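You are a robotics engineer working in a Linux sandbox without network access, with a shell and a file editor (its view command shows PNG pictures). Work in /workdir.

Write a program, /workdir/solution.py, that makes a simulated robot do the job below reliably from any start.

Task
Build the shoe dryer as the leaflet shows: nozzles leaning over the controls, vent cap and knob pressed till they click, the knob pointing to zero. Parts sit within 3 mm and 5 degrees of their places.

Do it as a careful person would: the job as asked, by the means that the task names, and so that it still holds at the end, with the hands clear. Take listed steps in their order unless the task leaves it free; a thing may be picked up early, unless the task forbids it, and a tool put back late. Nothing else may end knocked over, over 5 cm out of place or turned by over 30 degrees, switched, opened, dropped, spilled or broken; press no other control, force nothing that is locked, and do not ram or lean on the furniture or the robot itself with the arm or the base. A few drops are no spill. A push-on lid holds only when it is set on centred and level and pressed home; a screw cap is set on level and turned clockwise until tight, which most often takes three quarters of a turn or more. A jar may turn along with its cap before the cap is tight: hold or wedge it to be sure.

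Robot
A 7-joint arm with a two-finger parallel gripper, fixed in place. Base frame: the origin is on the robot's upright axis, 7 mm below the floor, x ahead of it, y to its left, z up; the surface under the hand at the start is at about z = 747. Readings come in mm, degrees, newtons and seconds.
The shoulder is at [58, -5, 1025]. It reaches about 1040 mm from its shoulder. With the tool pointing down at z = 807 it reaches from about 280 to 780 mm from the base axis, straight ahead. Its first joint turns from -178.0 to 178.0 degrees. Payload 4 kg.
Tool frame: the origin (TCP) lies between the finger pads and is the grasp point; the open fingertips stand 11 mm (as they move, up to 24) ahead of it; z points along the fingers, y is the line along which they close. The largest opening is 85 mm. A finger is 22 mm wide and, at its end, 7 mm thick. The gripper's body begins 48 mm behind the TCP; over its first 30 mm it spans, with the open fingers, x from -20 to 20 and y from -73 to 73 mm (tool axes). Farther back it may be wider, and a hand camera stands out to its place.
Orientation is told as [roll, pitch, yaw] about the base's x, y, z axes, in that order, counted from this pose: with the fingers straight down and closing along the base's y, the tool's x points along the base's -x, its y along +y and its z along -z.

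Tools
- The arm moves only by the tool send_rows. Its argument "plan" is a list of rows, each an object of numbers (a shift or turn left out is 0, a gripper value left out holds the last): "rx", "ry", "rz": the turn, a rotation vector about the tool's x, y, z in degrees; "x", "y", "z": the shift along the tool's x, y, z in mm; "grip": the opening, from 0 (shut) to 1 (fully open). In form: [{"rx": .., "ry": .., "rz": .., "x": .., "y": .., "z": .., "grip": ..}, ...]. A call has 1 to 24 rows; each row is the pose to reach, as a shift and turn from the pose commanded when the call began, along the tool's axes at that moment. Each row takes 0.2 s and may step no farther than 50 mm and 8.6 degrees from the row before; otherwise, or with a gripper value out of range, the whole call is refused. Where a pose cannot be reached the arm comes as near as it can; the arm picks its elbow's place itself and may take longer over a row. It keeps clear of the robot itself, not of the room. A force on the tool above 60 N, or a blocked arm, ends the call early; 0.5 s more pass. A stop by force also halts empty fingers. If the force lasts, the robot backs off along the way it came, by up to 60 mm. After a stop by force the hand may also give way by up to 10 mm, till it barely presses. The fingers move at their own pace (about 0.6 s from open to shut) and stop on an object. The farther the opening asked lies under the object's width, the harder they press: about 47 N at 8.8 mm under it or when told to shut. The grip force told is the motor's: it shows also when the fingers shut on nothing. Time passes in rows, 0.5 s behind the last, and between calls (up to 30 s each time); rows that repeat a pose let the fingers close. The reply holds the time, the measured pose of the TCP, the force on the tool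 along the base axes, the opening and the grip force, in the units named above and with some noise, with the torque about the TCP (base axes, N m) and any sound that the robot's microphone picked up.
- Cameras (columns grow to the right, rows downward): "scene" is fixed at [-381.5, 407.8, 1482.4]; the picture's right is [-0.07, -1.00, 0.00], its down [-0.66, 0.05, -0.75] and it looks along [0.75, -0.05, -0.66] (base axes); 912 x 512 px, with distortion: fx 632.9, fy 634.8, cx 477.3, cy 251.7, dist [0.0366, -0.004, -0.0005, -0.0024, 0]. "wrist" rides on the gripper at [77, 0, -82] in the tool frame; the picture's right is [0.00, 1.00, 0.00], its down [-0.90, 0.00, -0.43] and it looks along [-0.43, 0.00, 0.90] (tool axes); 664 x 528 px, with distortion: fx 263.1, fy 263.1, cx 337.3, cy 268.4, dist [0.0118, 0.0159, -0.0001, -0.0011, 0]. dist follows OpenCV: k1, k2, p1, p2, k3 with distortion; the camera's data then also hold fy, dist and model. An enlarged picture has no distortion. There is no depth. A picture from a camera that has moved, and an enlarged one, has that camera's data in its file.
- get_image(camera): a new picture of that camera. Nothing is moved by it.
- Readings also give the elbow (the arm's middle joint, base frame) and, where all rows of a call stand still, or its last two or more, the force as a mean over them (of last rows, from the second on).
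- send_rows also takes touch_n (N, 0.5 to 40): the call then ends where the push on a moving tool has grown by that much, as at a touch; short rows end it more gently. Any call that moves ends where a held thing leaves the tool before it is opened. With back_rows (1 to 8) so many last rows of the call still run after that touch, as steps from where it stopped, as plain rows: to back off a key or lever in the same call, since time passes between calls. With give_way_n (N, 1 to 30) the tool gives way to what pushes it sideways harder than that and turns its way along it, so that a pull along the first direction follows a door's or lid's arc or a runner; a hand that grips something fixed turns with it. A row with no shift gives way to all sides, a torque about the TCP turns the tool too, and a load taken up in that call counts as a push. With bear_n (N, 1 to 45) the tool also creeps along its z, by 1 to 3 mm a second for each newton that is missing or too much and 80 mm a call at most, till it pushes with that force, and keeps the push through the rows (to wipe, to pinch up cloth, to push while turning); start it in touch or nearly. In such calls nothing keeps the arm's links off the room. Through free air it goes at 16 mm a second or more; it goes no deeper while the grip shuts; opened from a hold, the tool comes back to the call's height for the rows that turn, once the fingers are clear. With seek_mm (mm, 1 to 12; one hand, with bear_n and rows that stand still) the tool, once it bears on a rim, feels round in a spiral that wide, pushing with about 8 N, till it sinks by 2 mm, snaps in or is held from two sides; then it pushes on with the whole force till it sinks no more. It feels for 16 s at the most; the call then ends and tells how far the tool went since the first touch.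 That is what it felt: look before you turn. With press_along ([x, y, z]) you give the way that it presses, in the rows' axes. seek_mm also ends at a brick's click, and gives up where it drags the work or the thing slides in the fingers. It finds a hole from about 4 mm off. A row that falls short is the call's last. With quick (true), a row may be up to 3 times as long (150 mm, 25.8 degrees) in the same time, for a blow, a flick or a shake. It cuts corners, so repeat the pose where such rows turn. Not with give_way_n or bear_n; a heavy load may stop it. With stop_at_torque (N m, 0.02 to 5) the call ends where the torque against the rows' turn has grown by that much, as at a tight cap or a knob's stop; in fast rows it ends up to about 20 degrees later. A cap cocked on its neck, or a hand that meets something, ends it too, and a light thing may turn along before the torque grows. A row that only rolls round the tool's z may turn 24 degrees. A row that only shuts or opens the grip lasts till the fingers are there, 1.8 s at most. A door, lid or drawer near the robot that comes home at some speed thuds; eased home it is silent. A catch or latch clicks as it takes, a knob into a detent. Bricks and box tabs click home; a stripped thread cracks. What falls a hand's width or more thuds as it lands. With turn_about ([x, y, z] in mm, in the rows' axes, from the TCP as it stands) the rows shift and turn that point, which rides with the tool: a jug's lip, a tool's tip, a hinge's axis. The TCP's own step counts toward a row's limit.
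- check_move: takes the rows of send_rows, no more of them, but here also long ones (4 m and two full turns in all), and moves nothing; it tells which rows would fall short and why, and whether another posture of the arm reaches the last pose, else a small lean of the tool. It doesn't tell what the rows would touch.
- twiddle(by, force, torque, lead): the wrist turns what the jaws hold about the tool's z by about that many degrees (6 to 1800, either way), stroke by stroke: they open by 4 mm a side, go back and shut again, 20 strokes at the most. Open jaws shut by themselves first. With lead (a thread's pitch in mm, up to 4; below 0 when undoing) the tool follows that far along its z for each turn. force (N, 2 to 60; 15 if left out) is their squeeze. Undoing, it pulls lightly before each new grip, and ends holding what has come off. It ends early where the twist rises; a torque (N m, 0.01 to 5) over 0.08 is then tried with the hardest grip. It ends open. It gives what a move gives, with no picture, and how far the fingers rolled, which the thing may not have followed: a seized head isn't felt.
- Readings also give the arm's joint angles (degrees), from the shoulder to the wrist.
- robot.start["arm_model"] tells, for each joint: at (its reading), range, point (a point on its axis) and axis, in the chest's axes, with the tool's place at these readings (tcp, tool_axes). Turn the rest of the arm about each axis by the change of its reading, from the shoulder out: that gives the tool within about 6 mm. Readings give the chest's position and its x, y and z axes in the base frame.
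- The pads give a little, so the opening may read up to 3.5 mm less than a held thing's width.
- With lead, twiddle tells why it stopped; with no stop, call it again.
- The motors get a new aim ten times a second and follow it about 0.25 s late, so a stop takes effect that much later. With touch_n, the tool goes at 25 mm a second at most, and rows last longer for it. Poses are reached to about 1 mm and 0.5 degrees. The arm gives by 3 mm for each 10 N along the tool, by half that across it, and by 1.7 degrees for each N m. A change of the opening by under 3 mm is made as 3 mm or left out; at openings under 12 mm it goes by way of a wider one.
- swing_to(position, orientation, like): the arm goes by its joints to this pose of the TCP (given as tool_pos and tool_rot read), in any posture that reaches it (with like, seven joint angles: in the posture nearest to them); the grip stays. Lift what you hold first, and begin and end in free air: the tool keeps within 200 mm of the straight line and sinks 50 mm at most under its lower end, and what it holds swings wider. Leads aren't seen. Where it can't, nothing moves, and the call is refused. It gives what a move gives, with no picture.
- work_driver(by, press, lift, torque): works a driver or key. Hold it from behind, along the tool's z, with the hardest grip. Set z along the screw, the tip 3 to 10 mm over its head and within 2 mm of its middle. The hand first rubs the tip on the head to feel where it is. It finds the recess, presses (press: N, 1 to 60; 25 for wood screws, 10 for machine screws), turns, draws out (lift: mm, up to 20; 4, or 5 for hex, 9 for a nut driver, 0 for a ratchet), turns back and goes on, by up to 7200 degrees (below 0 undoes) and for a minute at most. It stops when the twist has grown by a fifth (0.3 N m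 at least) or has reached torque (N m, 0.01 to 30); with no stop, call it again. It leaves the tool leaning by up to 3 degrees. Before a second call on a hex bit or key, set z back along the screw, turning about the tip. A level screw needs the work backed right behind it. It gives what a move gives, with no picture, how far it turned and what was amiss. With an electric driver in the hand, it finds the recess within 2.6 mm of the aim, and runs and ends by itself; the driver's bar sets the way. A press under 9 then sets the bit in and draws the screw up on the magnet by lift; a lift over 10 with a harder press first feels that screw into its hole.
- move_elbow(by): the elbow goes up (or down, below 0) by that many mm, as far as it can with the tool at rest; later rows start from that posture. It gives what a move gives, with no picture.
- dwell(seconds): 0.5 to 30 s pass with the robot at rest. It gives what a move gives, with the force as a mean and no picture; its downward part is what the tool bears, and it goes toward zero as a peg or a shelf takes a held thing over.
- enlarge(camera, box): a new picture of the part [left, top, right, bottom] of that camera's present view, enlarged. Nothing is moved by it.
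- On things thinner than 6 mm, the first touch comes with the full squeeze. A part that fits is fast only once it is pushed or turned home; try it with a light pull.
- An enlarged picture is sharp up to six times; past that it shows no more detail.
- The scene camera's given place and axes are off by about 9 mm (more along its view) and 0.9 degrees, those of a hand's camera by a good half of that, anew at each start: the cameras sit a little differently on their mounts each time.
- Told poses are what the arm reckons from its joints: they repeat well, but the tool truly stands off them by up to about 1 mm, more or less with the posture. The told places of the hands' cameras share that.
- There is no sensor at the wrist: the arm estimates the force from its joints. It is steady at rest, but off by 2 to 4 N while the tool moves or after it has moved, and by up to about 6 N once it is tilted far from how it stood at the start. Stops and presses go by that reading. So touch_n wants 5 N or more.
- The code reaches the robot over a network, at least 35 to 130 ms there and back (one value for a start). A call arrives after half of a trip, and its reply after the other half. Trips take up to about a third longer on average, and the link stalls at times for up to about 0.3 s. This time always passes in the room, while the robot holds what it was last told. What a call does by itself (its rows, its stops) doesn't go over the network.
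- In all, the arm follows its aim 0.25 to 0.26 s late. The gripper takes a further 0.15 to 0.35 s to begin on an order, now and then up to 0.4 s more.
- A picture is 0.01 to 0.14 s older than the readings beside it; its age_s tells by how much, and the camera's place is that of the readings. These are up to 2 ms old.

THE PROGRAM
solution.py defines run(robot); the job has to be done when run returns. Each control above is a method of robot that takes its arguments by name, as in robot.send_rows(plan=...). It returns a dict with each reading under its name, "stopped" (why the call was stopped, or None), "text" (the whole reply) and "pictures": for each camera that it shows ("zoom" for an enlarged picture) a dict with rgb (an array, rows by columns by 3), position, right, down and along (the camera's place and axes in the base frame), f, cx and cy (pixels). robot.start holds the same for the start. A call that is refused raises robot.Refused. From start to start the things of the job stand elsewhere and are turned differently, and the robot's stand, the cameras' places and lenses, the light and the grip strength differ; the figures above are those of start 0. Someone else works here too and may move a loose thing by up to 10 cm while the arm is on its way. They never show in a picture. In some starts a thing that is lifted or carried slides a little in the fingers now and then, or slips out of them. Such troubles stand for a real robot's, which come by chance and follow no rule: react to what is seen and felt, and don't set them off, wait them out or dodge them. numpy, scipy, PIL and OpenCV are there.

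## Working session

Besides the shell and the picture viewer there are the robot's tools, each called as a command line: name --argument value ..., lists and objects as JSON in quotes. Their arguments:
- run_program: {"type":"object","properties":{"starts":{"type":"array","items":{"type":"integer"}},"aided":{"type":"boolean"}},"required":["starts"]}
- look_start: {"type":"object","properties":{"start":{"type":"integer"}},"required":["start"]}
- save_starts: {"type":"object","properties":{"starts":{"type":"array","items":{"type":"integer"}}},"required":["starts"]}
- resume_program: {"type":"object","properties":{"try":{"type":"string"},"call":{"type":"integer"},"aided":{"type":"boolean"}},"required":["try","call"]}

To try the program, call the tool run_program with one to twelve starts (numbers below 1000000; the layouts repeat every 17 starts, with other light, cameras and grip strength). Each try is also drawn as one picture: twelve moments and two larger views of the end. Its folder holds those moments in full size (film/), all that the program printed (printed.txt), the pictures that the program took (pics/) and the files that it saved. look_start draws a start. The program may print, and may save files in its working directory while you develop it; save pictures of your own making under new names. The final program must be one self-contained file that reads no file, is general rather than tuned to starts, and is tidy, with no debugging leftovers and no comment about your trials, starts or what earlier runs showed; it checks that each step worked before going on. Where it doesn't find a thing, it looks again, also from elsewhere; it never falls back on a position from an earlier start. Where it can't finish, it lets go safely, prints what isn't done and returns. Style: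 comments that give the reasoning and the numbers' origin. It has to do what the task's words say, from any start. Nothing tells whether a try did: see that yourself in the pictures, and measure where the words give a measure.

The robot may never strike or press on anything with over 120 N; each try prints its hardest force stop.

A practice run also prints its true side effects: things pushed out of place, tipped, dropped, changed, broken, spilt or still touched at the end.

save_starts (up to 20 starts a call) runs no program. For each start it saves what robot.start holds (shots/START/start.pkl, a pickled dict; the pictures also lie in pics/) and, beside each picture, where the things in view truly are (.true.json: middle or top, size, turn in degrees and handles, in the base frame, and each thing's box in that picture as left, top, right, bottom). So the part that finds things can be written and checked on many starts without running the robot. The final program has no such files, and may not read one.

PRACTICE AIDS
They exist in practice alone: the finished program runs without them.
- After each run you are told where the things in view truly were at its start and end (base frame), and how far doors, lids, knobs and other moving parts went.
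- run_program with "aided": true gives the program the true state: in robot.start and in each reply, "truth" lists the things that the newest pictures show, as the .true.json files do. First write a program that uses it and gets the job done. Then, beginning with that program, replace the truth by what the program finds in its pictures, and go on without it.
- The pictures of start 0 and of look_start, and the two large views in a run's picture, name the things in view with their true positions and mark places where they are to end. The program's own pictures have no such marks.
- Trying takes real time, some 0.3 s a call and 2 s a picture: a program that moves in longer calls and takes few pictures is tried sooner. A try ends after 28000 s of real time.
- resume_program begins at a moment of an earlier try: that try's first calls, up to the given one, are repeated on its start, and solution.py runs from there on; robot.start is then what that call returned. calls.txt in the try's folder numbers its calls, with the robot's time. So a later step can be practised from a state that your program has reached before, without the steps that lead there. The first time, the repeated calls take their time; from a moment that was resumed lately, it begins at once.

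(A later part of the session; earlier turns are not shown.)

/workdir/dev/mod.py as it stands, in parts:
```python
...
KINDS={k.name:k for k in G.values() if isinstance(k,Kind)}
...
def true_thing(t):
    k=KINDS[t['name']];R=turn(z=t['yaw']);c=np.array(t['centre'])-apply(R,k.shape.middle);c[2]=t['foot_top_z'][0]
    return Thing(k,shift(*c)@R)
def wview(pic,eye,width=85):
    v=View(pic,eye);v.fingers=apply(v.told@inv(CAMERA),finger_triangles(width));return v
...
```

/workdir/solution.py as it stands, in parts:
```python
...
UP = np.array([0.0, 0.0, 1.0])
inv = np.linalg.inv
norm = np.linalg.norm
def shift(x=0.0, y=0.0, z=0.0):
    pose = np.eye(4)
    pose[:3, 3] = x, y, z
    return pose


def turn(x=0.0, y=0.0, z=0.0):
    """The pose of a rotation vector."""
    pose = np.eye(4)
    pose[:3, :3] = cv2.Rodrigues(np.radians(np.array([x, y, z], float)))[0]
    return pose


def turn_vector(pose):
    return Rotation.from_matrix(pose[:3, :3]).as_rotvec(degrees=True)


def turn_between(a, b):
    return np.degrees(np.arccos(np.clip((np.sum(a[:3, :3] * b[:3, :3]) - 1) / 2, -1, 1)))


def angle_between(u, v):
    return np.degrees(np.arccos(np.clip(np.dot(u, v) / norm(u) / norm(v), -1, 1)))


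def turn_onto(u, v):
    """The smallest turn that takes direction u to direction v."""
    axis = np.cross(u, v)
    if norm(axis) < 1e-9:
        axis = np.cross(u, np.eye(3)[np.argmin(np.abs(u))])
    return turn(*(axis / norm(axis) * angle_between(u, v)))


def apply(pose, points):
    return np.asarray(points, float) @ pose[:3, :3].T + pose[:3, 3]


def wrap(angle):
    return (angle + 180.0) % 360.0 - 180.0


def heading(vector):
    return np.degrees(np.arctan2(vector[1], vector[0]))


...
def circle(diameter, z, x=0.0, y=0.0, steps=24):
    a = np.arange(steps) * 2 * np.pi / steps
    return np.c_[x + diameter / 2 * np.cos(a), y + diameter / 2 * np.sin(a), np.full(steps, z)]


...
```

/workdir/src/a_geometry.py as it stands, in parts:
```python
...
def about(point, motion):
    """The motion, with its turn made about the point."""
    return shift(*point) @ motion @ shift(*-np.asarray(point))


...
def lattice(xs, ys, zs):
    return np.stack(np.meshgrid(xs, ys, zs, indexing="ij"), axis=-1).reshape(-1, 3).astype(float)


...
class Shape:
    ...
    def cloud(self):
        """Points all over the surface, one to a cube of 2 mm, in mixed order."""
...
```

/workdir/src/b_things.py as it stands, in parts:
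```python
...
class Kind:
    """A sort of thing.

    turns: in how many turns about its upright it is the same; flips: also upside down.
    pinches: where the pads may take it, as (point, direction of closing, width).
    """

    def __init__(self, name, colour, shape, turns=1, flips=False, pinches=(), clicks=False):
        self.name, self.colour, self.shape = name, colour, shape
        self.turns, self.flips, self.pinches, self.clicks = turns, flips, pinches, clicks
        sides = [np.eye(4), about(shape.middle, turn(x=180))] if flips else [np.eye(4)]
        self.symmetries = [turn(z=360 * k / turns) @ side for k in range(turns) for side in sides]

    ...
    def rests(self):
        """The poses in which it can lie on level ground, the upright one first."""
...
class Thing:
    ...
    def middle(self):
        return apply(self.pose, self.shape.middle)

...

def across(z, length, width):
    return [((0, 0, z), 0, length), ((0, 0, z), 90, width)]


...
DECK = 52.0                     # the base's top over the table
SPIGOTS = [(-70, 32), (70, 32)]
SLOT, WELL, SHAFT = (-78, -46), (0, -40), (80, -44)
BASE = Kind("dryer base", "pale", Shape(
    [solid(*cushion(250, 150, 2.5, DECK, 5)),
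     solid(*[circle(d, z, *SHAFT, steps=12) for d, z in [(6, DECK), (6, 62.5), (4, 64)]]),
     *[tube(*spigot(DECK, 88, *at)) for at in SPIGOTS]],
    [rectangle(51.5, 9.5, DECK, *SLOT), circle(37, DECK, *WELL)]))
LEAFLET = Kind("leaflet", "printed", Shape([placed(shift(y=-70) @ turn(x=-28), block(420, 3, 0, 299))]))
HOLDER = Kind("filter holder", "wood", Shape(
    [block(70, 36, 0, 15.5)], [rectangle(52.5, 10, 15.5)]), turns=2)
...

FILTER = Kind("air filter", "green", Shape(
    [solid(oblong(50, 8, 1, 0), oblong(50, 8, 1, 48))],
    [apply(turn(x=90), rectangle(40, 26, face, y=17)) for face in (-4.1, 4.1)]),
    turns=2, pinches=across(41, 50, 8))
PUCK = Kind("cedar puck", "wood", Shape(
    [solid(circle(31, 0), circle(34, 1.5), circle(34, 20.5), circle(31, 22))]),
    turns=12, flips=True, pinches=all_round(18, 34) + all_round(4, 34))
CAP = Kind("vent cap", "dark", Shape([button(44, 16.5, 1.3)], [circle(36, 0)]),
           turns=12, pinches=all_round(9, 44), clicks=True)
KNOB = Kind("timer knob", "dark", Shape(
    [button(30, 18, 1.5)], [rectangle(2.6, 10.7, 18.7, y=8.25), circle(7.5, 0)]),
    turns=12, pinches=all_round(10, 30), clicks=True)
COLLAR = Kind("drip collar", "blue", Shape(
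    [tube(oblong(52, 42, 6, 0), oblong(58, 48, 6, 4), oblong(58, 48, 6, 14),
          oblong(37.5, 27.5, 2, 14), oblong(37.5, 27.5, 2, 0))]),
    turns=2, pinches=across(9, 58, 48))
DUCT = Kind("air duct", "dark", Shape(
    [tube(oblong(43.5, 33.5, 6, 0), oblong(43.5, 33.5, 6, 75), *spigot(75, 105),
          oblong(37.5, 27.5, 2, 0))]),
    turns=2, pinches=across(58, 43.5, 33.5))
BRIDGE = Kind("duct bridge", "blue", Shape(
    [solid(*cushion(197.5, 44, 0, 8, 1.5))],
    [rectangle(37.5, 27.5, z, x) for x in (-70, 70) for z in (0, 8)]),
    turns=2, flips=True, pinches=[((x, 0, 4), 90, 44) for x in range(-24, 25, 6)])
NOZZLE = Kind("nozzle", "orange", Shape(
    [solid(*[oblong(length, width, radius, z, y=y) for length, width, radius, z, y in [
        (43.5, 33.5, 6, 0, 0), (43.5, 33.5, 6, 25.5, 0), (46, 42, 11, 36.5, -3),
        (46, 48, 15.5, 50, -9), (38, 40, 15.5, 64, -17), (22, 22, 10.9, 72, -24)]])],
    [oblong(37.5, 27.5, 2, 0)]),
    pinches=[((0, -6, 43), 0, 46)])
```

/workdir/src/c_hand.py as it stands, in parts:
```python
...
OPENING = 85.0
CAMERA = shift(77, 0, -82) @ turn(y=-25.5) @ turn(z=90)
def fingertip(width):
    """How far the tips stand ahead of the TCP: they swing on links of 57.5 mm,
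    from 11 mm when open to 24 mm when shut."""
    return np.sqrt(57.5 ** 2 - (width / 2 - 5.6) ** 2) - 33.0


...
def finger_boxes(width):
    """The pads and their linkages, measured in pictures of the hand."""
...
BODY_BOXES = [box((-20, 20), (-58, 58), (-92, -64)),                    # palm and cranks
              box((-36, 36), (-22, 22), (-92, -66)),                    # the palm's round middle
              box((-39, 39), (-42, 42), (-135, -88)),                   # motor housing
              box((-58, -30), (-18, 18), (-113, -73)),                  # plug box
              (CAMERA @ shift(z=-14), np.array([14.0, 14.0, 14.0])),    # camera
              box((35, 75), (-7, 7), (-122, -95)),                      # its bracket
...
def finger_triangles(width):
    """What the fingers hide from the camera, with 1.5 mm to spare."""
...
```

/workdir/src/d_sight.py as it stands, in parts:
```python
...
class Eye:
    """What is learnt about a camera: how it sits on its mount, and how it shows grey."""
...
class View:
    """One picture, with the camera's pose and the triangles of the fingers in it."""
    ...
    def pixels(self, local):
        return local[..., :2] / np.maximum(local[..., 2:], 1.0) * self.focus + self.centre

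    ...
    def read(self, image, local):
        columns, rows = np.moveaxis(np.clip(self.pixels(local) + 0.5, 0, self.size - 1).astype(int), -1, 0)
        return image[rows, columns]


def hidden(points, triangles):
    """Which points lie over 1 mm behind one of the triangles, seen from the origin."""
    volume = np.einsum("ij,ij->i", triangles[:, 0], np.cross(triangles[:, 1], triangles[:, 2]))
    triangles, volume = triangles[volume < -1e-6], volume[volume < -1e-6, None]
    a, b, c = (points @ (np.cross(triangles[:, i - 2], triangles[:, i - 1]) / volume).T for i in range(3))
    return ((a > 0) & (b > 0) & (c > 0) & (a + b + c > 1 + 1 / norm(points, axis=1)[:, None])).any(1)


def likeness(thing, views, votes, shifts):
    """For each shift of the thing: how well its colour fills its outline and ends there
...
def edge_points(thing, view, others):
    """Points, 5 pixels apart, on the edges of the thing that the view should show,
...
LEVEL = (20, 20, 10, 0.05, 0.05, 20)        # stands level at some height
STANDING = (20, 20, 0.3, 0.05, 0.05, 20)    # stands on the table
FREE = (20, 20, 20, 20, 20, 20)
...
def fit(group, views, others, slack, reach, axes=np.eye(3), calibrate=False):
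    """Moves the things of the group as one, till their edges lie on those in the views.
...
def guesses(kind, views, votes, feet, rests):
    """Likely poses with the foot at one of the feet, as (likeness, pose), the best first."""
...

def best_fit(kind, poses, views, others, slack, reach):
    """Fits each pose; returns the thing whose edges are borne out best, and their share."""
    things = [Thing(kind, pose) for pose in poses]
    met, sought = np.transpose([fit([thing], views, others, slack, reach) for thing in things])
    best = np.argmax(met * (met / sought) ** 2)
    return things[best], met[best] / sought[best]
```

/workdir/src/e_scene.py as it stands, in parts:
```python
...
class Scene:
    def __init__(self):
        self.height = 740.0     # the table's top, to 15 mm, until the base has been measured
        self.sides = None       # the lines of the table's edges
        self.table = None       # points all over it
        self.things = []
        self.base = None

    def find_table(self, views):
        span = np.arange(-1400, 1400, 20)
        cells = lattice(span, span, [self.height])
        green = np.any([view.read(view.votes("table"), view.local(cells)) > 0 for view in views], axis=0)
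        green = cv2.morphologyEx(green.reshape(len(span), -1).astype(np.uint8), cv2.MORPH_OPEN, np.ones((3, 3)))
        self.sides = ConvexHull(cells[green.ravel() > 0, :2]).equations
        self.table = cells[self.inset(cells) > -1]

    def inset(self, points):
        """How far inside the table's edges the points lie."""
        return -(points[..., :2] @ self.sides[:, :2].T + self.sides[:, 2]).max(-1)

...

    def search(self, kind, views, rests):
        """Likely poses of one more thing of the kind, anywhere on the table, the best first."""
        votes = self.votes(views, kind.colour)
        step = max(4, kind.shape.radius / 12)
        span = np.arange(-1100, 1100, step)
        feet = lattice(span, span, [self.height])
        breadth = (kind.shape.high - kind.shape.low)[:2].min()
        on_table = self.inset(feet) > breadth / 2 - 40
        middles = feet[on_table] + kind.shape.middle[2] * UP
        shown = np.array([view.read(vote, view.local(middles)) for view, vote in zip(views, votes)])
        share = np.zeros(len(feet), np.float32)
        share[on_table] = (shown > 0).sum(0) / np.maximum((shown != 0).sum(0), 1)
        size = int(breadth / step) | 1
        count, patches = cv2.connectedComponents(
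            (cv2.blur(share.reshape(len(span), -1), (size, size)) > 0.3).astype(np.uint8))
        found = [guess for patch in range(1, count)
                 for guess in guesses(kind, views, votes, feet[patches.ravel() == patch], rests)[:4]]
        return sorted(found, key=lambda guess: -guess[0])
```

```bash
cd /workdir && python - <<'E'
s=open('src/b_things.py').read()
s=s.replace("    pinches: where the pads may take it, as (point, direction of closing, width).","    pinches: pairs of faces that the pads may take, as (direction of closing, width,\n    the faces' level span, their upright span).")
a=s.index('def across');b=s.index('DECK =')
s=s[:a]+'''def across(length, width, radius, heights):
    return [(0, length, (radius - width / 2, width / 2 - radius), heights),
            (90, width, (radius - length / 2, length / 2 - radius), heights)]


def all_round(diameter, heights):
    return [(direction, diameter, (-3, 3), heights) for direction in range(0, 180, 30)]


'''+s[b:]
s=s.replace("across(41, 50, 8)","across(50, 8, 1, (26, 48))").replace("all_round(18, 34) + all_round(4, 34)","all_round(34, (1.5, 20.5))").replace("all_round(9, 44)","all_round(44, (0, 15))").replace("all_round(10, 30)","all_round(30, (0, 16.5))").replace("across(9, 58, 48)","across(58, 48, 6, (4, 14))").replace("across(58, 43.5, 33.5)","across(43.5, 33.5, 6, (45, 75))").replace("[((x, 0, 4), 90, 44) for x in range(-24, 25, 6)]","[(90, 44, (-45, 45), (1, 7))]").replace("[((0, -6, 43), 0, 46)]","[(0, 46, (-3, 15), (36.5, 50))]")
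a=s.index('REST = ');b=s.index('FILTER =')
s=s[:a]+'\n'+s[b:]
s+='''

class Seat:
    """A part's place on the base. At the height mouth its foot first meets what takes it."""

    def __init__(self, kind, at, height, mouth):
        self.kind, self.pose, self.depth = kind, shift(*at, height), mouth - height

    def poses(self, base):
        # The knob's body is round, but its pointer has to stand at the 0, along the base's y.
        ways = [np.eye(4)] if self.kind is KNOB else self.kind.symmetries
        return [base.pose @ self.pose @ way for way in ways]


# The leaflet's steps, in its order. Unturned, a nozzle leans over the controls.
SEATS = [Seat(FILTER, SLOT, 24, DECK), Seat(PUCK, WELL, 40, DECK),
         Seat(CAP, WELL, DECK, 62), Seat(KNOB, SHAFT, DECK, 64),
         *[Seat(COLLAR, at, DECK, 88) for at in SPIGOTS],
         *[Seat(DUCT, at, 66, 88) for at in SPIGOTS],
         Seat(BRIDGE, (0, 32), 141, 171),
         *[Seat(NOZZLE, at, 149, 171) for at in SPIGOTS]]
'''
open('src/b_things.py','w').write(s)

s=open('src/c_hand.py').read()
s+='''

def box_points(boxes, spacing):
    """Points all over the boxes' faces."""
    points = []
    for pose, half in boxes:
        grid = lattice(*[np.linspace(-h, h, int(2 * h / spacing) + 2) for h in half])
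        points.append(apply(pose, grid[np.isclose(np.abs(grid), half).any(1)]))
    return np.vstack(points)


@lru_cache(maxsize=None)
def finger_points(width):
    return box_points(finger_boxes(width), 10)


BODY_POINTS = box_points(BODY_BOXES, 20)
'''
open('src/c_hand.py','w').write(s)

s=open('src/e_scene.py').read()
s=s.replace("        self.base = None\n","        self.props = np.zeros((0, 3))   # points on the wooden rest that the bridge comes on\n")
s=s.replace('''    def search(self, kind, views, rests):
        """Likely poses of one more thing of the kind, anywhere on the table, the best first."""
        votes = self.votes(views, kind.colour)
''','''    def find_props(self, views, middle):
        """The bridge hides much of its rest, so that is mapped as what shows of it: wood
        (nearly white in sunlight) at the rest's height of 12 mm."""
        span = np.arange(-160, 161, 2)
        cells = lattice(middle[0] + span, middle[1] + span, [self.height + 12])
        shown = np.array([view.read(np.maximum(wood, pale), view.local(cells)) for view, wood, pale
                          in zip(views, self.votes(views, "wood"), self.votes(views, "pale"))])
        wood = ((shown.min(0) >= 0) & (shown.max(0) > 0)).reshape(len(span), -1).astype(np.uint8)
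        self.props = cells[cv2.morphologyEx(wood, cv2.MORPH_OPEN, np.ones((2, 2))).ravel() > 0]

    def search(self, kind, views, rests, *sought, raised=0.0):
        """Likely poses of a thing of the kind, anywhere on the table, the best first."""
        votes = self.votes(views, kind.colour, *sought)
''').replace("feet = lattice(span, span, [self.height])\n        breadth","feet = lattice(span, span, [self.height + raised])\n        breadth")
s+='''

class Relief:
    """The heights of the table and its things, on a grid. All counts as solid underneath,
    so a hand that is clear at a pose is also clear all the way up from it."""

    CELL, CELLS = 2.0, 1200

    def __init__(self, scene, *but):
        self.scene = scene
        top = np.full((self.CELLS, self.CELLS), scene.height, np.float32)
        points = np.vstack([scene.props] + [apply(t.pose, t.shape.cloud) for t in scene.others(*but)])
        np.maximum.at(top, self.cells(points[:, 0], points[:, 1]), points[:, 2].astype(np.float32))
        # The fingers keep 4 mm from things, the rest of the hand 14 mm (and 8 mm over them).
        self.tight, self.wide = (
            cv2.dilate(top, cv2.getStructuringElement(cv2.MORPH_ELLIPSE, (size, size))) + over
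            for size, over in [(5, 0), (15, 8)])

    def cells(self, x, y):
        return tuple(np.clip(v / self.CELL + self.CELLS / 2, 0, self.CELLS - 1).astype(np.int32) for v in (x, y))

    def gap(self, poses, points, heights):
        """For each pose, how far the points that ride with it stay over the heights."""
        poses = np.reshape(poses, (-1, 4, 4)).astype(np.float32)
        x, y, z = (poses[:, k, :3] @ points.T.astype(np.float32) + poses[:, k, 3:] for k in range(3))
        return (z - heights[self.cells(x, y)]).min(1)

    def clearance(self, poses, *widths):
        """How far the hand stays over everything, at each of these openings."""
        fingers = np.vstack([finger_points(round(min(width, OPENING))) for width in widths])
        return np.minimum(self.gap(poses, fingers, self.tight), self.gap(poses, BODY_POINTS, self.wide))

    def free_spot(self, near):
        """A roomy spot on the table, at a distance where the hand can lean all ways."""
        room = cv2.distanceTransform((self.tight < self.scene.height + 1).astype(np.uint8), cv2.DIST_L2, 5)
        spots = self.scene.table
        room = np.minimum(self.CELL * room[self.cells(spots[:, 0], spots[:, 1])], self.scene.inset(spots))
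        awkward = np.maximum(np.abs(norm((spots - SHOULDER)[:, :2], axis=1) - 560) - 40, 0)
        best = np.argmax(np.minimum(room, 150) - awkward - 0.05 * norm(spots - near, axis=1))
        return np.r_[spots[best, :2], self.scene.height]
'''
open('src/e_scene.py','w').write(s)
E
cat > src/f_arm.py <<'E'


# ---------------------------------------------------------------------------
# The arm. Its lengths are those of robot.start["arm_model"].
# ---------------------------------------------------------------------------

SHOULDER = np.array([60.0, 0.0, 1025.0])
UPPER_ARM, FOREARM, HAND = 420.8, 314.3, 309.5
LONGEST, SHORTEST = 722.0, 265.0    # shoulder to wrist, with the elbow off its stops
ROW_KEYS = ("x", "y", "z", "rx", "ry", "rz")


class Trouble(Exception):
    """A step did not go as planned."""


def stance_pose(radius, bearing, height, roll=0.0, outward=0.0, sideways=0.0):
    """A tool pose in terms that suit the arm. The fingers point down but for the two
    leans; the roll is about that of the last joint, 0 with the camera on the far side."""
    return (shift(*SHOULDER[:2]) @ turn(z=bearing) @ shift(radius, 0, height)
            @ turn(sideways, -outward) @ turn(z=roll) @ turn(x=180))


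def stance_of(pose):
    reach = (pose[:3, 3] - SHOULDER)[:2]
    local = turn(z=-heading(reach)) @ pose
    lean = turn_onto(-UP, local[:3, 2])
    sideways, inward, _ = turn_vector(lean)
    return np.array([norm(reach), heading(reach), pose[2, 3],
                     heading((inv(lean) @ local)[:, 0]), -inward, sideways])


def strain(poses):
    """How awkward each tool pose is with the elbow up: 0 at best, infinite out of reach."""
    x, y, z, place = np.moveaxis(np.reshape(poses, (-1, 4, 4))[:, :3], 2, 0)
    wrist = place - HAND * z - SHOULDER
    span = norm(wrist, axis=1)
    side = np.cross(UP, wrist) / norm(wrist[:, :2], axis=1, keepdims=True)
    cosine = np.clip((span ** 2 + FOREARM ** 2 - UPPER_ARM ** 2) / (2 * span * FOREARM), -1, 1)[:, None]
    forearm = (cosine * wrist + np.sqrt(1 - cosine ** 2) * np.cross(side, wrist)) / span[:, None]
    # The wrist's hinge lies across forearm and hand; where these are in line, it stays level.
    hinge = np.cross(forearm, z)
    hinge = hinge * np.sign(np.sum(hinge * side, axis=1, keepdims=True)) + 0.2 * side
    plain, roll = (heading([-np.sum(axis * y, axis=1), np.sum(axis * x, axis=1)]) for axis in (side, hinge))
    roll = np.maximum(np.abs(plain), np.abs(plain + wrap(roll - plain)))
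    nod, lean = (np.degrees(np.arccos(np.clip(np.sum(z * axis, axis=1), -1, 1))) for axis in (forearm, -UP))
    cost = (lean / 30) ** 2 + (roll / 125) ** 4 + (np.maximum(span - 690, 0) / 40) ** 2
    # The wrist nods to 117 degrees and rolls to 175.
    return np.where((span < LONGEST) & (span > SHORTEST) & (nod < 112) & (roll < 160) & (lean < 63), cost, np.inf)


def within_reach(stance):
    """The stance, leaning outward as far as the arm's length makes it."""
    stance = np.array(stance, float)
    while norm(apply(stance_pose(*stance), [0, 0, -HAND]) - SHOULDER) > LONGEST and stance[4] < 75:
        stance[4] += 2
    return stance


def sweep(stances, stride):
    """Poses round the robot through the stances, a row's length apart."""
    poses = []
    for a, b in zip(stances, stances[1:]):
        probes = [stance_pose(*stance) for stance in np.linspace(a, b, 7)]
        rows = 6 * max(max(norm(p[:3, 3] - q[:3, 3]) / stride, turn_between(p, q) / 7.5)
                       for p, q in zip(probes, probes[1:]))
        poses += [stance_pose(*stance) for stance in np.linspace(a, b, int(np.ceil(rows - 1e-3)) + 1)[1:]]
    return poses


def line(a, b, stride):
    """Poses on the straight way from a to b, a row's length apart."""
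    move, turning = b[:3, 3] - a[:3, 3], turn_vector(inv(a) @ b)
    rows = int(max(norm(move) / stride, norm(turning) / 5)) + 1
    return [shift(*move * k / rows) @ a @ turn(*turning * k / rows) for k in range(1, rows + 1)]


class Arm:
    """Moves the tool and what it holds, and keeps track of the commanded pose."""

    def __init__(self, robot):
        self.robot, self.reading = robot, robot.start
        self.aim, self.arrivals = self.pose, 1
        self.held, self.in_hand = None, None
        self.clicks = 0

    @property
    def pose(self):
        roll, pitch, yaw = self.reading["tool_rot"]
        return shift(*self.reading["tool_pos"]) @ turn(z=yaw) @ turn(y=pitch) @ turn(x=roll) @ turn(y=180)

    @property
    def width(self):
        return float(np.clip(self.reading["width"], 0, OPENING))

    def hold(self, thing):
        self.held, self.in_hand = thing, inv(self.pose) @ thing.pose

    def note(self, reading, aim=None):
        """Rows count from the commanded pose, which the tool misses by a chance 0.35 mm at
        each arrival. So the aim is reckoned on, and only drawn toward the readings."""
        self.reading = reading
        self.clicks += "click" in str(reading.get("sound", ""))
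        self.arrivals = 1 if aim is None else min(self.arrivals + 1, 5)
        miss = inv(self.pose if aim is None else aim) @ self.pose
        self.aim = (self.pose @ inv(miss) @ shift(*miss[:3, 3] / self.arrivals)
                    @ turn(*turn_vector(miss) / self.arrivals))
        if self.held:
            self.held.pose = self.pose @ self.in_hand

    def follow(self, poses, width=None, **options):
        """Goes through the poses. Returns whether a touch ended that; other stops are trouble."""
        grip = {} if width is None else {"grip": min(float(width) / OPENING, 1.0)}
        for first in range(0, len(poses), 24):
            batch = poses[first:first + 24]
            plan = [dict(zip(ROW_KEYS, map(float, [*step[:3, 3], *turn_vector(step)])), **grip)
                    for step in inv(self.aim) @ batch]
            reading = self.robot.send_rows(plan=plan, **options)
            stopped = reading["stopped"]
            arrived = not stopped and norm(reading["tool_pos"] - batch[-1][:3, 3]) < 4
            self.note(reading, batch[-1] if arrived and "bear_n" not in options else None)
            if self.held and "left the tool" in reading["text"]:
                name, self.held = self.held.kind.name, None
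                raise Trouble(f"the {name} slipped out of the fingers")
            if not arrived and options:
                return True
            if not arrived:
                raise Trouble(f"the arm did not get there ({stopped or 'out of reach'})")
        return False

    def move(self, pose, stride=20.0, **options):
        return self.follow(line(self.aim, pose, stride), **options)

    def rise(self, height, stride=15.0):
        self.move(shift(z=height) @ self.aim, stride)

    def grip(self, width):
        self.note(self.robot.send_rows(plan=[{"grip": min(float(width) / OPENING, 1.0)}]), self.aim)

    def bear(self, force, **options):
        """Pushes straight down with the force for a second."""
        self.follow([self.aim] * 5, bear_n=force, press_along=(-UP @ self.aim[:3, :3]).tolist(), **options)

    def swing(self, pose):
        """Goes to a pose high over the table by the joints, which brings the elbow up."""
        angles = Rotation.from_matrix((pose @ turn(y=180))[:3, :3]).as_euler("xyz", degrees=True)
        _, bearing, _, roll, _, _ = stance_of(pose)
        self.note(self.robot.swing_to(position=pose[:3, 3].tolist(), orientation=angles.tolist(),
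                                      like=[bearing, 0, 0, 90, 0, 70, roll]))

    def travel(self, pose, relief, width=None):
        """Goes up, round and down to the pose, on the lowest way that clears everything."""
        widths = (self.width, width or self.width)
        load = apply(self.in_hand, self.held.shape.cloud[:400]) if self.held else finger_points(0)
        ends = [stance_of(self.aim), stance_of(pose)]
        lowest = [apply(end, load)[:, 2].min() - relief.scene.height for end in (self.aim, pose)]
        # 120 mm clears any loose part, also one that was moved unseen. The leaflet is passed on the near side.
        for level, radius in itertools.product((120, 150, 190, 240, 300), (np.inf, 640, 540)):
            tops = [end + [0, 0, max(level - low, 0), 0, 0, 0] for end, low in zip(ends, lowest)]
            inner = [np.r_[min(top[0], radius), top[1:]] for top in tops]
            way = [within_reach(stance) for stance in (tops[0], *inner, tops[1])]
            poses = sweep(way, 15) or [stance_pose(*way[0])]
            if min(relief.clearance(poses, *widths).min() - 8, relief.gap(poses, load, relief.wide).min()) > 8:
                return self.follow(sweep([ends[0], *way, ends[1]], 28 if self.held else 45), width)
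        raise Trouble("there is no clear way")
E
cat > src/g_plan.py <<'E'


# ---------------------------------------------------------------------------
# Choosing grips and viewpoints
# ---------------------------------------------------------------------------

SPARE = 12.0        # how much wider than a part the fingers open
TIP_GAP = 1.7       # the tips stay this far over what is under them


class Grips:
    """All the ways to hold a kind of part: tool poses in its frame, widths and costs."""

    def __init__(self, kind):
        centre, found = kind.shape.cloud.mean(0), []
        # The bridge may lean on its rest so steeply that it can only be taken a little askew.
        skews = (0, -10, 10, -20, 20) if kind is BRIDGE else (0,)
        for direction, width, level, upright in kind.pinches:
            frame = turn(z=direction - 90)
            face = apply(frame, lattice(np.arange(level[0], level[1] + 1), [0], np.arange(*upright, 0.5)))
            room = max(np.ptp(level) / 2 - 14, 6)
            offsets = lattice(np.linspace(-room, room, 2 * int(room / 4) + 1), [0],
                              [-8, -6, -4, -2, -1, 0, 1, 2, 3.5, 5, 6.5, 9, 12, 15])
            for side, tilt, skew in itertools.product((0, 180), range(0, 360, 15), skews):
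                hand = shift(*face.mean(0)) @ frame @ turn(z=side) @ turn(y=180 + tilt) @ turn(x=skew)
                on_face, on_part = (apply(inv(hand), points) for points in (face, kind.shape.points))
                for tips in offsets:
                    x, _, z = (on_face - tips).T
                    # Only the pads' outer 25 mm count: pressed farther back, the fingers curl in.
                    touched = (np.abs(x) < 10) & (z < 0) & (z > -25)
                    if touched.any() and (on_part - tips)[:, 2].min() > -62:
                        lever = norm((face[touched].mean(0) - centre)[:2])
                        found.append((hand @ shift(*tips) @ shift(z=-fingertip(width)), width, touched.sum(),
                                      lever / 20 + abs(x[touched].mean()) / 20 + abs(skew) / 8))
        poses, widths, areas, costs = map(np.array, zip(*found))
        firm = areas > 0.15 * areas.max()
        self.poses, self.widths = poses[firm], widths[firm]
        self.costs = (costs - 1.5 * np.log(areas / areas.max()))[firm]

    def effort(self, pose, relief, among=True):
        """The strain of each grip on the part at this pose, infinite where the hand has no room."""
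        tools = pose @ self.poses
        effort = np.where(among, np.maximum(strain(tools), strain(shift(z=50) @ tools)), np.inf)
        for width in set(self.widths):
            these = np.isfinite(effort) & (self.widths == width)
            effort[these] += np.where(relief.clearance(tools[these], width, width + SPARE) > TIP_GAP, 0, np.inf)
        return effort


grips_for = lru_cache(maxsize=None)(Grips)


def plan_move(part, seats, relief, direct=True):
    """Chooses how to take the part: (tool pose in its frame, width, where it goes).

    It goes to one of the poses in seats if one grip will do for both ends. A part that
    is far off or has fallen over goes by way of a free spot on the table, where it is
    taken anew, as often as it takes to get it upright.
    """
    grips, detour = grips_for(part.kind), 7.0
    taking = grips.effort(part.pose, relief) + grips.costs
    goals = list(seats)
    costs = np.array([grips.effort(seat, relief, np.isfinite(taking) & direct) for seat in seats])
    if (costs + taking).min() > detour:
        spot = shift(*relief.free_spot(part.middle))
        stops = [spot @ turn(z=yaw) @ rest for rest in part.kind.rests for yaw in range(0, 360, 30)]
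        there = np.array([grips.effort(stop, relief) for stop in stops])
        onward = np.min([grips.effort(seat, relief) for seat in seats], axis=0)
        for _ in range(3):
            by_stop = there + detour + (there + grips.costs + onward).min(1, keepdims=True)
            onward = np.minimum(onward, by_stop.min(0))
        goals, costs = goals + stops, np.vstack([costs, by_stop])
    goal, grip = np.unravel_index(np.argmin(costs + taking), costs.shape)
    if np.isinf(costs[goal, grip] + taking[grip]):
        raise Trouble(f"the hand has no room to take the {part.kind.name}")
    return grips.poses[grip], grips.widths[grip], goals[goal], goal < len(seats)


def viewpoints(target, places, wish, relief, others=()):
    """Tool poses that bring the target to each of the places in the camera's frame.
    They share one roll and lean, as near to the wish as reach, room and a free view allow."""
    bearing = heading(target - SHOULDER)
    attitudes = lattice(wish[0] + np.arange(-180, 181, 30), range(-10, 61, 10), (-20, 0, 20))
    turned = np.array([stance_pose(0, bearing, 0, *attitude) for attitude in attitudes])
    turned[:, :3, 3] = target
    cost = np.sum(((attitudes - wish) / [70, 12, 12]) ** 2, axis=1)
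    choices = [turned @ shift(*-apply(CAMERA, place)) for place in places]
    for poses in choices:
        cost += strain(poses) + np.where(relief.clearance(poses, 0, OPENING) > 30, 0, np.inf)
        for thing in others:
            cost += 6 * hidden((poses @ CAMERA)[:, :3, 3] - target, thing.points[thing.shape.faces] - target)
    if np.isinf(cost.min()):
        raise Trouble("the camera cannot be brought to look there")
    return [poses[np.argmin(cost)] for poses in choices]
E
cat > src/h_look.py <<'E'


# ---------------------------------------------------------------------------
# Looking with the hand's camera
# ---------------------------------------------------------------------------

LIKELY = 0.35       # the least likeness of a thing that is really there
BORNE_OUT = 0.5     # the least share of its edges that show where they should


def log(*words):
    pass


class Lookout:
    """Takes the camera where it is needed, and keeps the scene up to date."""

    def __init__(self, robot, arm):
        self.robot, self.arm, self.scene = robot, arm, Scene()
        self.eye = Eye(robot.start["pictures"]["wrist"])
        self.first = self.view(robot.start["pictures"]["wrist"])
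        self.built = []     # the base and the parts that sit on it

    def view(self, picture):
        return View(picture, self.eye, apply(self.arm.pose, finger_triangles(self.arm.width)))

    def wide(self):
        return self.view(self.robot.get_image(camera="wrist")["pictures"]["wrist"])

    def close(self, middle, radius):
        """An enlarged view of a ball round the middle."""
        local, size = apply(inv(self.arm.pose @ CAMERA @ self.eye.error), middle), self.first.size
        half = np.clip(self.first.focus[0] * radius / local[2], 50, size[1] / 2) * size / size[1]
        centre = np.clip(self.first.pixels(local), half, size - half)
        box = [int(round(edge)) for edge in (*(centre - half), *(centre + half))]
        return self.view(self.robot.enlarge(camera="wrist", box=box)["pictures"]["zoom"])

    def relief(self):
        return Relief(self.scene, self.arm.held)

    def stations(self, radius):
        """Poses along the table from which the camera looks straight down, from 550 mm."""
        reach = (self.scene.table - SHOULDER)[:, :2]
        low, high = np.percentile(heading(reach[norm(reach, axis=1) < 700].T), [6, 94])
        bearings = np.linspace(low, high, 4)
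        if stance_of(self.arm.aim)[1] > bearings.mean():
            bearings = bearings[::-1]
        return [stance_pose(radius, bearing, self.scene.height + 440, 0, 25) for bearing in bearings]

    def scan(self, radius):
        views, relief = [], self.relief()
        for station in self.stations(radius):
            self.arm.travel(station, relief, None if self.arm.held else OPENING)
            views.append(self.wide())
        return views

    def survey(self):
        """Finds the table and everything on it, looking from farther out while something is missing."""
        picture = self.robot.start["pictures"]["scene"]
        overview = View(picture, Eye(picture))
        self.scene.find_table([overview, self.first])
        try:
            self.arm.swing(self.stations(400)[0])
        except self.robot.Refused:
            self.arm.rise(60)   # over the leaflet's top; the scan then goes there by rows
        # Bigger things come first, so that a smaller one of their colour is not seen in them.
        wanted = [LEAFLET, BASE, NOZZLE, NOZZLE, BRIDGE, COLLAR, COLLAR, FILTER, HOLDER, PUCK, DUCT, DUCT, CAP, KNOB]
        for radius in (400, 500, 330):
            views = self.scan(radius)
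            self.scene.find_table([overview, self.first, *views])
            for kind in list(wanted):
                thing = self.spot(kind, views, [overview] if kind is LEAFLET else [])
                if thing:
                    wanted.remove(kind)
                    self.scene.things.append(thing)
                    if kind is BASE:
                        self.calibrate(thing, views)
                elif kind in (LEAFLET, BASE):
                    break
            if not wanted:
                return self.scene.find_props(views, self.loose(BRIDGE)[0].middle)
        raise Trouble(f"the {wanted[0].name} is nowhere to be seen")

    def loose(self, *kinds):
        return [thing for thing in self.scene.others(self.arm.held, *self.built) if thing.kind in kinds]

    def spot(self, kind, views, rough_views=(), sought=()):
        """The likeliest upright thing of the kind in the wide views, if there is one."""
        found = self.scene.search(kind, [*views, *rough_views], kind.rests[:1], *sought)[:8]
        poses = [pose for score, pose in found if score > max(found[0][0] - 0.12, LIKELY)]
        if kind is BASE:    # only its edges tell its front from its back
            poses += [pose @ turn(z=180) for pose in poses]
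        if not poses:
            return None
        slack = FREE if kind is BRIDGE else LEVEL if kind in (BASE, LEAFLET, FILTER) else STANDING
        thing, share = best_fit(kind, poses, views, self.scene.others(*sought), slack, 30 if kind in (BASE, LEAFLET) else 8)
        log("spot", thing, found[0][0], share, views)
        return thing

    def calibrate(self, base, views):
        """Finds how the camera sits on the hand, and the table's height: the base has to
        stand in one place, however the hand is rolled and leant to look at it."""
        leaflet = self.scene.things[0]
        fit([base], views, [], LEVEL, 25, calibrate=True)
        views, relief = list(views), self.relief()
        for wish in [(0, 40, 0), (-90, 10, 20), (-30, -10, 0), (30, 20, -20), (100, 10, 0)]:
            self.arm.travel(viewpoints(base.middle, [(0, -70, 290)], wish, relief)[0], relief)
            views.append(self.close(base.middle, 150))
        fit([base], views, [], LEVEL, 12, calibrate=True)
        met, sought = fit([base], views[-5:], [], LEVEL, 2, calibrate=True)
        log("calibrated", base, met / sought, self.eye.error[:3, 3], turn_vector(self.eye.error), views[-5:])
        if met < BORNE_OUT * sought:
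            raise Trouble("the pictures of the base do not agree")
        self.built, self.scene.height = [base], base.pose[2, 3]
        leaflet.pose[2, 3] = self.scene.height
        fit([leaflet], views[:-5], [base], STANDING, 25)

    def pair(self, middle, radius):
        """Two close views from 40 degrees apart, and a wide one."""
        distance, relief = 210 + 1.1 * radius, self.relief()
        places = [(side * 0.36 * distance, -0.2 * distance, distance) for side in (-1, 1)]
        others = [thing for thing in self.scene.things if norm(thing.middle - middle) > 15]
        wish = np.clip(stance_of(self.arm.aim)[3], -90, 90), 0, 0
        views = []
        for pose in sorted(viewpoints(middle, places, wish, relief, others),
                           key=lambda pose: norm(pose[:3, 3] - self.arm.aim[:3, 3])):
            self.arm.travel(pose, relief, OPENING)
            views.append(self.close(middle, radius + 40))
        return views

    def recognise(self, part, rests):
        """Measures the part from near by, in all six directions. Returns whether it is there."""
        kind, others = part.kind, self.scene.others(part)
        views = self.pair(part.middle, part.shape.radius)
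        votes = self.scene.votes(views, kind.colour, part, self.built[0])
        span = np.arange(-15, 16, 2.5)
        feet = lattice(part.middle[0] + span, part.middle[1] + span, [part.points[:, 2].min()])
        poses = [part.pose] + [pose for _, pose in guesses(kind, views, votes, feet, rests)[:3 * len(rests)]]
        if kind is BRIDGE:
            poses += [poses[1] @ about(kind.shape.middle, shift(z=9) @ turn(x=roll)) for roll in (-26, 0, 26)]
        found, share = best_fit(kind, poses, views, others, FREE, 6)
        alike = likeness(found, views, votes, np.zeros((1, 3)))[0][0]
        log("recognise", found, share, alike, views)
        if share < BORNE_OUT or alike < LIKELY:
            return False
        part.pose = found.pose
        self.settle(part, views)
        if kind is BRIDGE:
            self.scene.find_props([*views, self.wide()], part.middle)
        return True

    def settle(self, part, views):
        """A part that stands within the fit's error of level does stand level."""
        up = part.pose[:3, 2] * (np.sign(part.pose[2, 2]) if part.kind.flips else 1)
        if angle_between(up, UP) < np.degrees(2.0 / part.shape.radius):
            part.pose = about(part.middle, turn_onto(up, UP)) @ part.pose
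            if part.kind is KNOB:
                find_pointer(part, views)
            fit([part], views, self.scene.others(part), LEVEL, 1.5)

    def examine(self, part):
        """Measures the part; if it is not where it was, looks round, and then all along the table."""
        if self.recognise(part, part.kind.rests[:1]):
            return
        for radius in (None, 400, 500):
            views = self.scan(radius) if radius else [self.wide()]
            found = self.scene.search(part.kind, views, part.kind.rests, part)
            tried = []
            for score, pose in found:
                if score > LIKELY and len(tried) < 3 and all(norm(pose[:3, 3] - at) > 50 for at in tried):
                    tried.append(pose[:3, 3])
                    part.pose = pose
                    if self.recognise(part, part.kind.rests):
                        return
        raise Trouble(f"the {part.kind.name} is nowhere to be seen")


def find_pointer(knob, views):
    """Turns the knob's pose to its white pointer: the brightest spot on a circle on its top."""
    ring = circle(17, 18.5, steps=120)
    light = sum(view.read(view.tone, view.local(apply(knob.pose, ring))).sum(1) for view in views)
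    light = sum(np.roll(light, k) for k in range(-2, 3))
    knob.pose = knob.pose @ turn(z=heading(ring[np.argmax(light)]) - 90)
E
cat > src/i_job.py <<'E'


# ---------------------------------------------------------------------------
# The job
# ---------------------------------------------------------------------------

TOUCH = 7.0     # N; the force reading wanders by up to 4 N while the tool moves


class Builder:
    def __init__(self, robot):
        self.arm = Arm(robot)
        self.look = Lookout(robot, self.arm)
        self.scene = self.look.scene

    @property
    def base(self):
        return self.look.built[0]

    def take(self, part, grip, width):
        """Picks the part up, after a last look from just over it."""
        arm = self.arm
        back = fingertip(width) - apply(inv(grip), part.shape.points)[:, 2].min() + 18
        arm.travel(part.pose @ grip @ shift(z=-back), self.look.relief(), width + SPARE)
        view = self.look.close(part.middle, part.shape.radius + 30)
        before = part.middle
        met, sought = fit([part], [view], self.scene.others(part), (3, 3, 0.5, 0.1, 0.1, 2), 3)
        log("pregrasp", part, met / sought, part.middle - before, [view])
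        if met < 0.8 * BORNE_OUT * sought or norm(part.middle - before) > 4:
            raise Trouble(f"the {part.kind.name} has been moved")
        if arm.move(part.pose @ grip, 5, touch_n=TOUCH) and norm((inv(arm.pose) @ part.pose @ grip)[:3, 3]) > 2.5:
            raise Trouble(f"the fingers met something on their way to the {part.kind.name}")
        arm.grip(0)
        log("gripped", arm.width, width, arm.reading["gripper_force"])
        if abs(arm.width - width) > 4:
            raise Trouble(f"the fingers did not close on the {part.kind.name}")
        arm.hold(part)
        arm.rise(25, stride=6)

    def measure_held(self, view):
        """Finds the part in the fingers, where it may have slid or turned."""
        part, tool = self.arm.held, self.arm.pose
        found, share = best_fit(part.kind, [part.pose], [view], self.scene.others(part), (3, 3, 3, 1, 2, 2), 3, tool[:3, :3])
        log("in hand", found, share, (found.middle - part.middle) @ tool[:3, :3], turn_vector(found.pose @ inv(part.pose)) @ tool[:3, :3], [view])
        part.pose = found.pose
        self.arm.hold(part)

    def insert(self, part, seat, goal):
        arm = self.arm
        on_base = inv(self.base.pose) @ goal

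        def tool(height):
            return shift(z=height) @ self.base.pose @ on_base @ inv(arm.in_hand)

        def gap():
            return arm.pose[2, 3] - tool(0)[2, 3]

        arm.travel(tool(seat.depth + 14), self.look.relief())
        view = self.look.close(part.middle - 10 * UP, part.shape.radius + 50)
        before = self.base.middle
        met, sought = fit(self.look.built, [view, self.look.wide()], [part], (3, 3, 1, 0.02, 0.02, 0.3), 3)
        log("base", self.base, met / sought, self.base.middle - before, [view])
        self.measure_held(view)
        arm.follow(line(arm.aim, tool(seat.depth + 5), 5) + line(tool(seat.depth + 5), tool(-8), 2.5), touch_n=TOUCH)
        log("down", gap(), seat.depth, arm.reading["ft_force"], arm.reading["text"][:150])
        if gap() > seat.depth - 3:
            arm.bear(10, seek_mm=4)
            log("seek", gap(), (arm.pose - tool(0))[:3, 3], arm.reading["text"])
        if part.kind.clicks:
            for force in (12, 22, 33, 45):
                arm.bear(force)
                log("press", force, gap(), arm.reading["ft_force"], list(arm.reading), arm.reading["text"])
                if "click" in arm.reading["text"]:
                    break
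        self.let_go()

    def let_go(self):
        arm, part = self.arm, self.arm.held
        arm.held = None
        arm.grip(arm.width + SPARE)
        arm.rise(max(part.points[:, 2].max() - apply(arm.pose, finger_points(round(arm.width)))[:, 2].min(), 0) + 10, stride=10)

    def set_down(self, goal):
        arm = self.arm
        tool = goal @ inv(arm.in_hand)
        arm.travel(shift(z=20) @ tool, self.look.relief())
        arm.move(shift(z=-6) @ tool, 2.5, touch_n=TOUCH)
        self.let_go()

    def install(self, seat):
        part = min(self.look.loose(seat.kind), key=lambda thing: norm(thing.middle - seat.poses(self.base)[0][:3, 3]))
        for _ in range(3):
            self.look.examine(part)
            grip, width, goal, last = plan_move(part, seat.poses(self.base), Relief(self.scene, part))
            log("plan", part, width, last, stance_of(part.pose @ grip), stance_of(goal @ grip), apply(grip, [0, 0, fingertip(width)]))
            self.take(part, grip, width)
            if last:
                self.insert(part, seat, goal)
                views = self.look.pair(part.middle, part.shape.radius + 30)
                fit(self.look.built, views, [part], LEVEL, 3)
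                met, sought = fit([part], views, self.scene.others(part), FREE, 3)
                error = min((inv(pose) @ part.pose for pose in seat.poses(self.base)), key=lambda e: turn_between(e, np.eye(4)))
                log("check", part, met / sought, error[:3, 3], turn_vector(error), views)
                self.look.built.append(part)
                return
            self.set_down(goal)


def run(robot):
    builder = Builder(robot)
    builder.look.survey()
    for seat in SEATS:
        builder.install(seat)
E
sed -i 's/def best_fit(kind, poses, views, others, slack, reach):/def best_fit(kind, poses, views, others, slack, reach, axes=np.eye(3)):/; s/fit(\[thing\], views, others, slack, reach) for/fit([thing], views, others, slack, reach, axes) for/' src/d_sight.py
cat > dev/hook.py <<'E'


# ---- development hook (not in the final program) ----
import time as _t, pickle as _p, traceback as _tb
_S = dict(n=0, calls=[], truth=[], t0=_t.time(), robot=None, last=None)
def _fmt(w):
    if isinstance(w, Thing):
        s = f"{w.kind.name}@{np.round(w.middle,1).tolist()} yaw{heading(w.pose[:,0]):.1f} tilt{angle_between(w.pose[:3,2],UP):.1f}"
        tt = [t for t in _S['truth'] if t['name'] == w.kind.name]
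        if tt:
            t = min(tt, key=lambda t: norm(t['centre'] - w.middle))
            s += f" ERR{np.round(w.middle-t['centre'],1).tolist()} {wrap((heading(w.pose[:,0])-t['yaw'])*(1 if w.kind is KNOB else w.kind.turns))/(1 if w.kind is KNOB else w.kind.turns):.1f} t{t['tilt']}"
        return s
    if isinstance(w, np.ndarray): return str(np.round(w.astype(float), 2 if np.abs(w).max() < 20 else 0).tolist())
    if isinstance(w, (float, np.floating)): return f"{w:.2f}"
    return str(w).replace('\n', ' | ')
def log(*words):
    words = list(words); tag = ''
    if isinstance(words[-1], list) and words[-1] and isinstance(words[-1][0], View):
        views = words.pop(); ims = []
        th = [w for w in words if isinstance(w, Thing)]
        if words[0] != 'spot' or th[0].kind in (LEAFLET, BASE):
            for v in views:
                im = v.rgb.copy()
                oth = [t for t in _S['scene'].things if not (t.kind is th[0].kind and norm(t.middle - th[0].middle) < 25)]
                for t in th:
                    for q in v.pixels(edge_points(t, v, [t] + oth)[0]): cv2.circle(im, tuple(int(x) for x in np.round(q * 8)), 8, (255, 0, 255), -1, cv2.LINE_AA, 3)
                ims.append(im)
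            _S['n'] += 1; tag = f"#{_S['n']}"
            cv2.imwrite(f"{_S.get('dir','.')}/o{_S['n']:03d}.jpg", np.hstack(ims)[..., ::-1])
    r = _S['last']
    with open(_S.get('dir','.') + '/log.txt', 'a') as f:
        print(f"[{len(_S['calls'])} {r['time']:.0f}s j3={r['joint angles'][2]:.0f} j7={r['joint angles'][6]:.0f}]{tag}", *map(_fmt, words), file=f)
class _Rec:
    def __init__(s, r): s._r = r; s.start = r.start; s.Refused = r.Refused; _S['last'] = r.start
    def __getattr__(s, name):
        def call(**k):
            try: r = getattr(s._r, name)(**k)
            except s._r.Refused as e:
                _S['calls'].append((name, k, str(e))); log('REFUSED', name, e); raise
            _S['calls'].append((name, k, {**r, 'pictures': {c: {**p, 'rgb': cv2.imencode('.png', np.asarray(p['rgb'], np.uint8))[1]} for c, p in (r.get('pictures') or {}).items()}}))
            if r.get('truth') and r.get('pictures'): _S['truth'] = r['truth']
            if 'tool_pos' in r: _S['last'] = r
            return r
        return call
_run, _init = run, Scene.__init__
def _init2(s): _init(s); _S['scene'] = s
Scene.__init__ = _init2
def run(robot):
    try: _run(_Rec(robot))
    except Exception: log('CRASH', _tb.format_exc()); print(_tb.format_exc()[-300:])
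    finally:
        log('end real', _t.time() - _S['t0'], 'cpu', _t.process_time())
        if 'dir' not in _S: _p.dump(dict(start=robot.start, calls=_S['calls']), open('calls.pkl', 'wb'))
E
cat > build.sh <<'E'
#!/bin/bash
cd /workdir; cat src/*.py > solution.py; [ "$1" = final ] || cat dev/hook.py $1 >> solution.py; python -c "import solution" && wc -l solution.py
E
chmod +x build.sh && ./build.sh && df -h /workdir | tail -1 && cat > dev/t4.py <<'E'
from mod import *
for s in map(int,sys.argv[1:]):
    T={}
    for f in glob.glob(f'/workdir/shots/{s}/pics/*.true.json'):
        t=json.load(open(f));t=t if isinstance(t,list) else t['things']
        for x in t:
            if x['name'] in KINDS: T[(x['name'],*x['centre'])]=x
    sc=Scene();sc.things=[true_thing(t) for t in T.values()];base=[t for t in sc.things if t.kind is BASE][0];sc.height=base.pose[2,3]
    P=pickle.load(open(f'/workdir/shots/{s}/start.pkl','rb'))['pictures'];sc.find_table([View(P['scene'],Eye(P['scene'])),wview(P['wrist'],Eye(P['wrist']))])
    done=[];print('==',s,len(sc.things))
    for seat in SEATS:
        c=[t for t in sc.things if t.kind is seat.kind and t not in done]
        if not c: continue
        p=c[0];t0=time.time();g,w,goal,last=plan_move(p,seat.poses(base),Relief(sc,p))
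        print(f'{p.kind.name:12s}',w,last,stance_of(p.pose@g).round()[[0,3,4,5]],stance_of(goal@g).round()[[0,3,4,5]],apply(g,[0,0,fingertip(w)]).round(1),round(time.time()-t0,1))
        p.pose=seat.poses(base)[0];done.append(p)
E
cd dev && python t4.py 0 1
```

```text
1370 solution.py
/dev/vda        252G  1.8G   80G   3% /
== 0 12
air filter   50 True [674. -38.  -0.   0.] [492. -23.  -0.   0.] [ 0.  -0.  30.2] 0.6
cedar puck   34 True [646.   4.  -0.   0.] [473. -14.  -0.   0.] [ 0.   0.  14.8] 1.0
vent cap     44 True [580. -11.  15.  -3.] [468. -14.  15.  -4.] [-0.4  0.3  5.3] 0.8
timer knob   30 True [728. -26.  14.  -6.] [452.  26.  13.   7.] [-0.5  0.8  4.6] 0.6
drip collar  58 True [441.  12.  -0.   0.] [562. -19.  -0.   0.] [0.  0.  3.8] 0.4
drip collar  58 True [659. -29.  -0.   0.] [533.  -5.  -0.   0.] [0.  0.  3.8] 0.1
air duct     43.5 True [638.  36.  -0.   0.] [562. -19.  -0.   0.] [ 0.  -0.2 44.8] 0.4
air duct     43.5 True [669. -49.  -0.   0.] [533.  -5.  -0.   0.] [ 0.  -0.2 44.8] 0.1
duct bridge  44 True [354.  87.  -0.   0.] [543.  78.  -0.   0.] [0.  0.  1.8] 1.8
nozzle       46 True [613. -33.  -0.   0.] [556. -19.  -0.   0.] [ 0. -6. 34.] 0.1
nozzle       46 True [547. -11.  -0.   0.] [527.  -5.  -0.   0.] [ 0. -6. 34.] 0.0
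== 1 12
air filter   8 True [644.  70.  -0.   0.] [588.  16.  -0.   0.] [ 0.   0.  30.2] 0.1
cedar puck   34 True [510. -12.  -0.   0.] [661.  14.  -0.   0.] [-0.   0.  14.8] 0.4
vent cap     44 True [772. -11.  15.  -3.] [662.  44.  11.  10.] [-0.   6.7  5.4] 0.2
timer knob   30 True [617.  79.   3.  15.] [737. -47.  10. -11.] [ 0.5 -0.8  4.6] 0.1
drip collar  58 True [725.   0.  15.   0.] [578. -82.   2. -15.] [-0.   0.9  5.4] 0.0
drip collar  48 True [701.  -3.  15.  -1.] [713.   7.  15.   2.] [-0.9  0.   5.4] 0.0
air duct     33.5 True [563. -20.  -0.   0.] [578.   9.  -0.   0.] [ 0.3  0.  47.8] 0.1
air duct     33.5 True [820. -40.  23. -19.] [712.   7.  30.   4.] [ 6.3 -0.  49.4] 0.0
duct bridge  44 True [464. -89.  -0.   0.] [648.   8.  -0.   0.] [-0.   0.   1.8] 0.3
nozzle       46 True [474.  19.  -0.   0.] [579.  99.  -0.   0.] [ 0. -6. 34.] 0.0Traceback (most recent call last):
  File "/workdir/dev/t4.py", line 14, in <module>
    p=c[0];t0=time.time();g,w,goal,last=plan_move(p,seat.poses(base),Relief(sc,p))
                                        ~~~~~~~~~^^^^^^^^^^^^^^^^^^^^^^^^^^^^^^^^^
  File "/workdir/src/g_plan.py", line 75, in plan_move
    raise Trouble(f"the hand has no room to take the {part.kind.name}")
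Trouble: the hand has no room to take the nozzle
```

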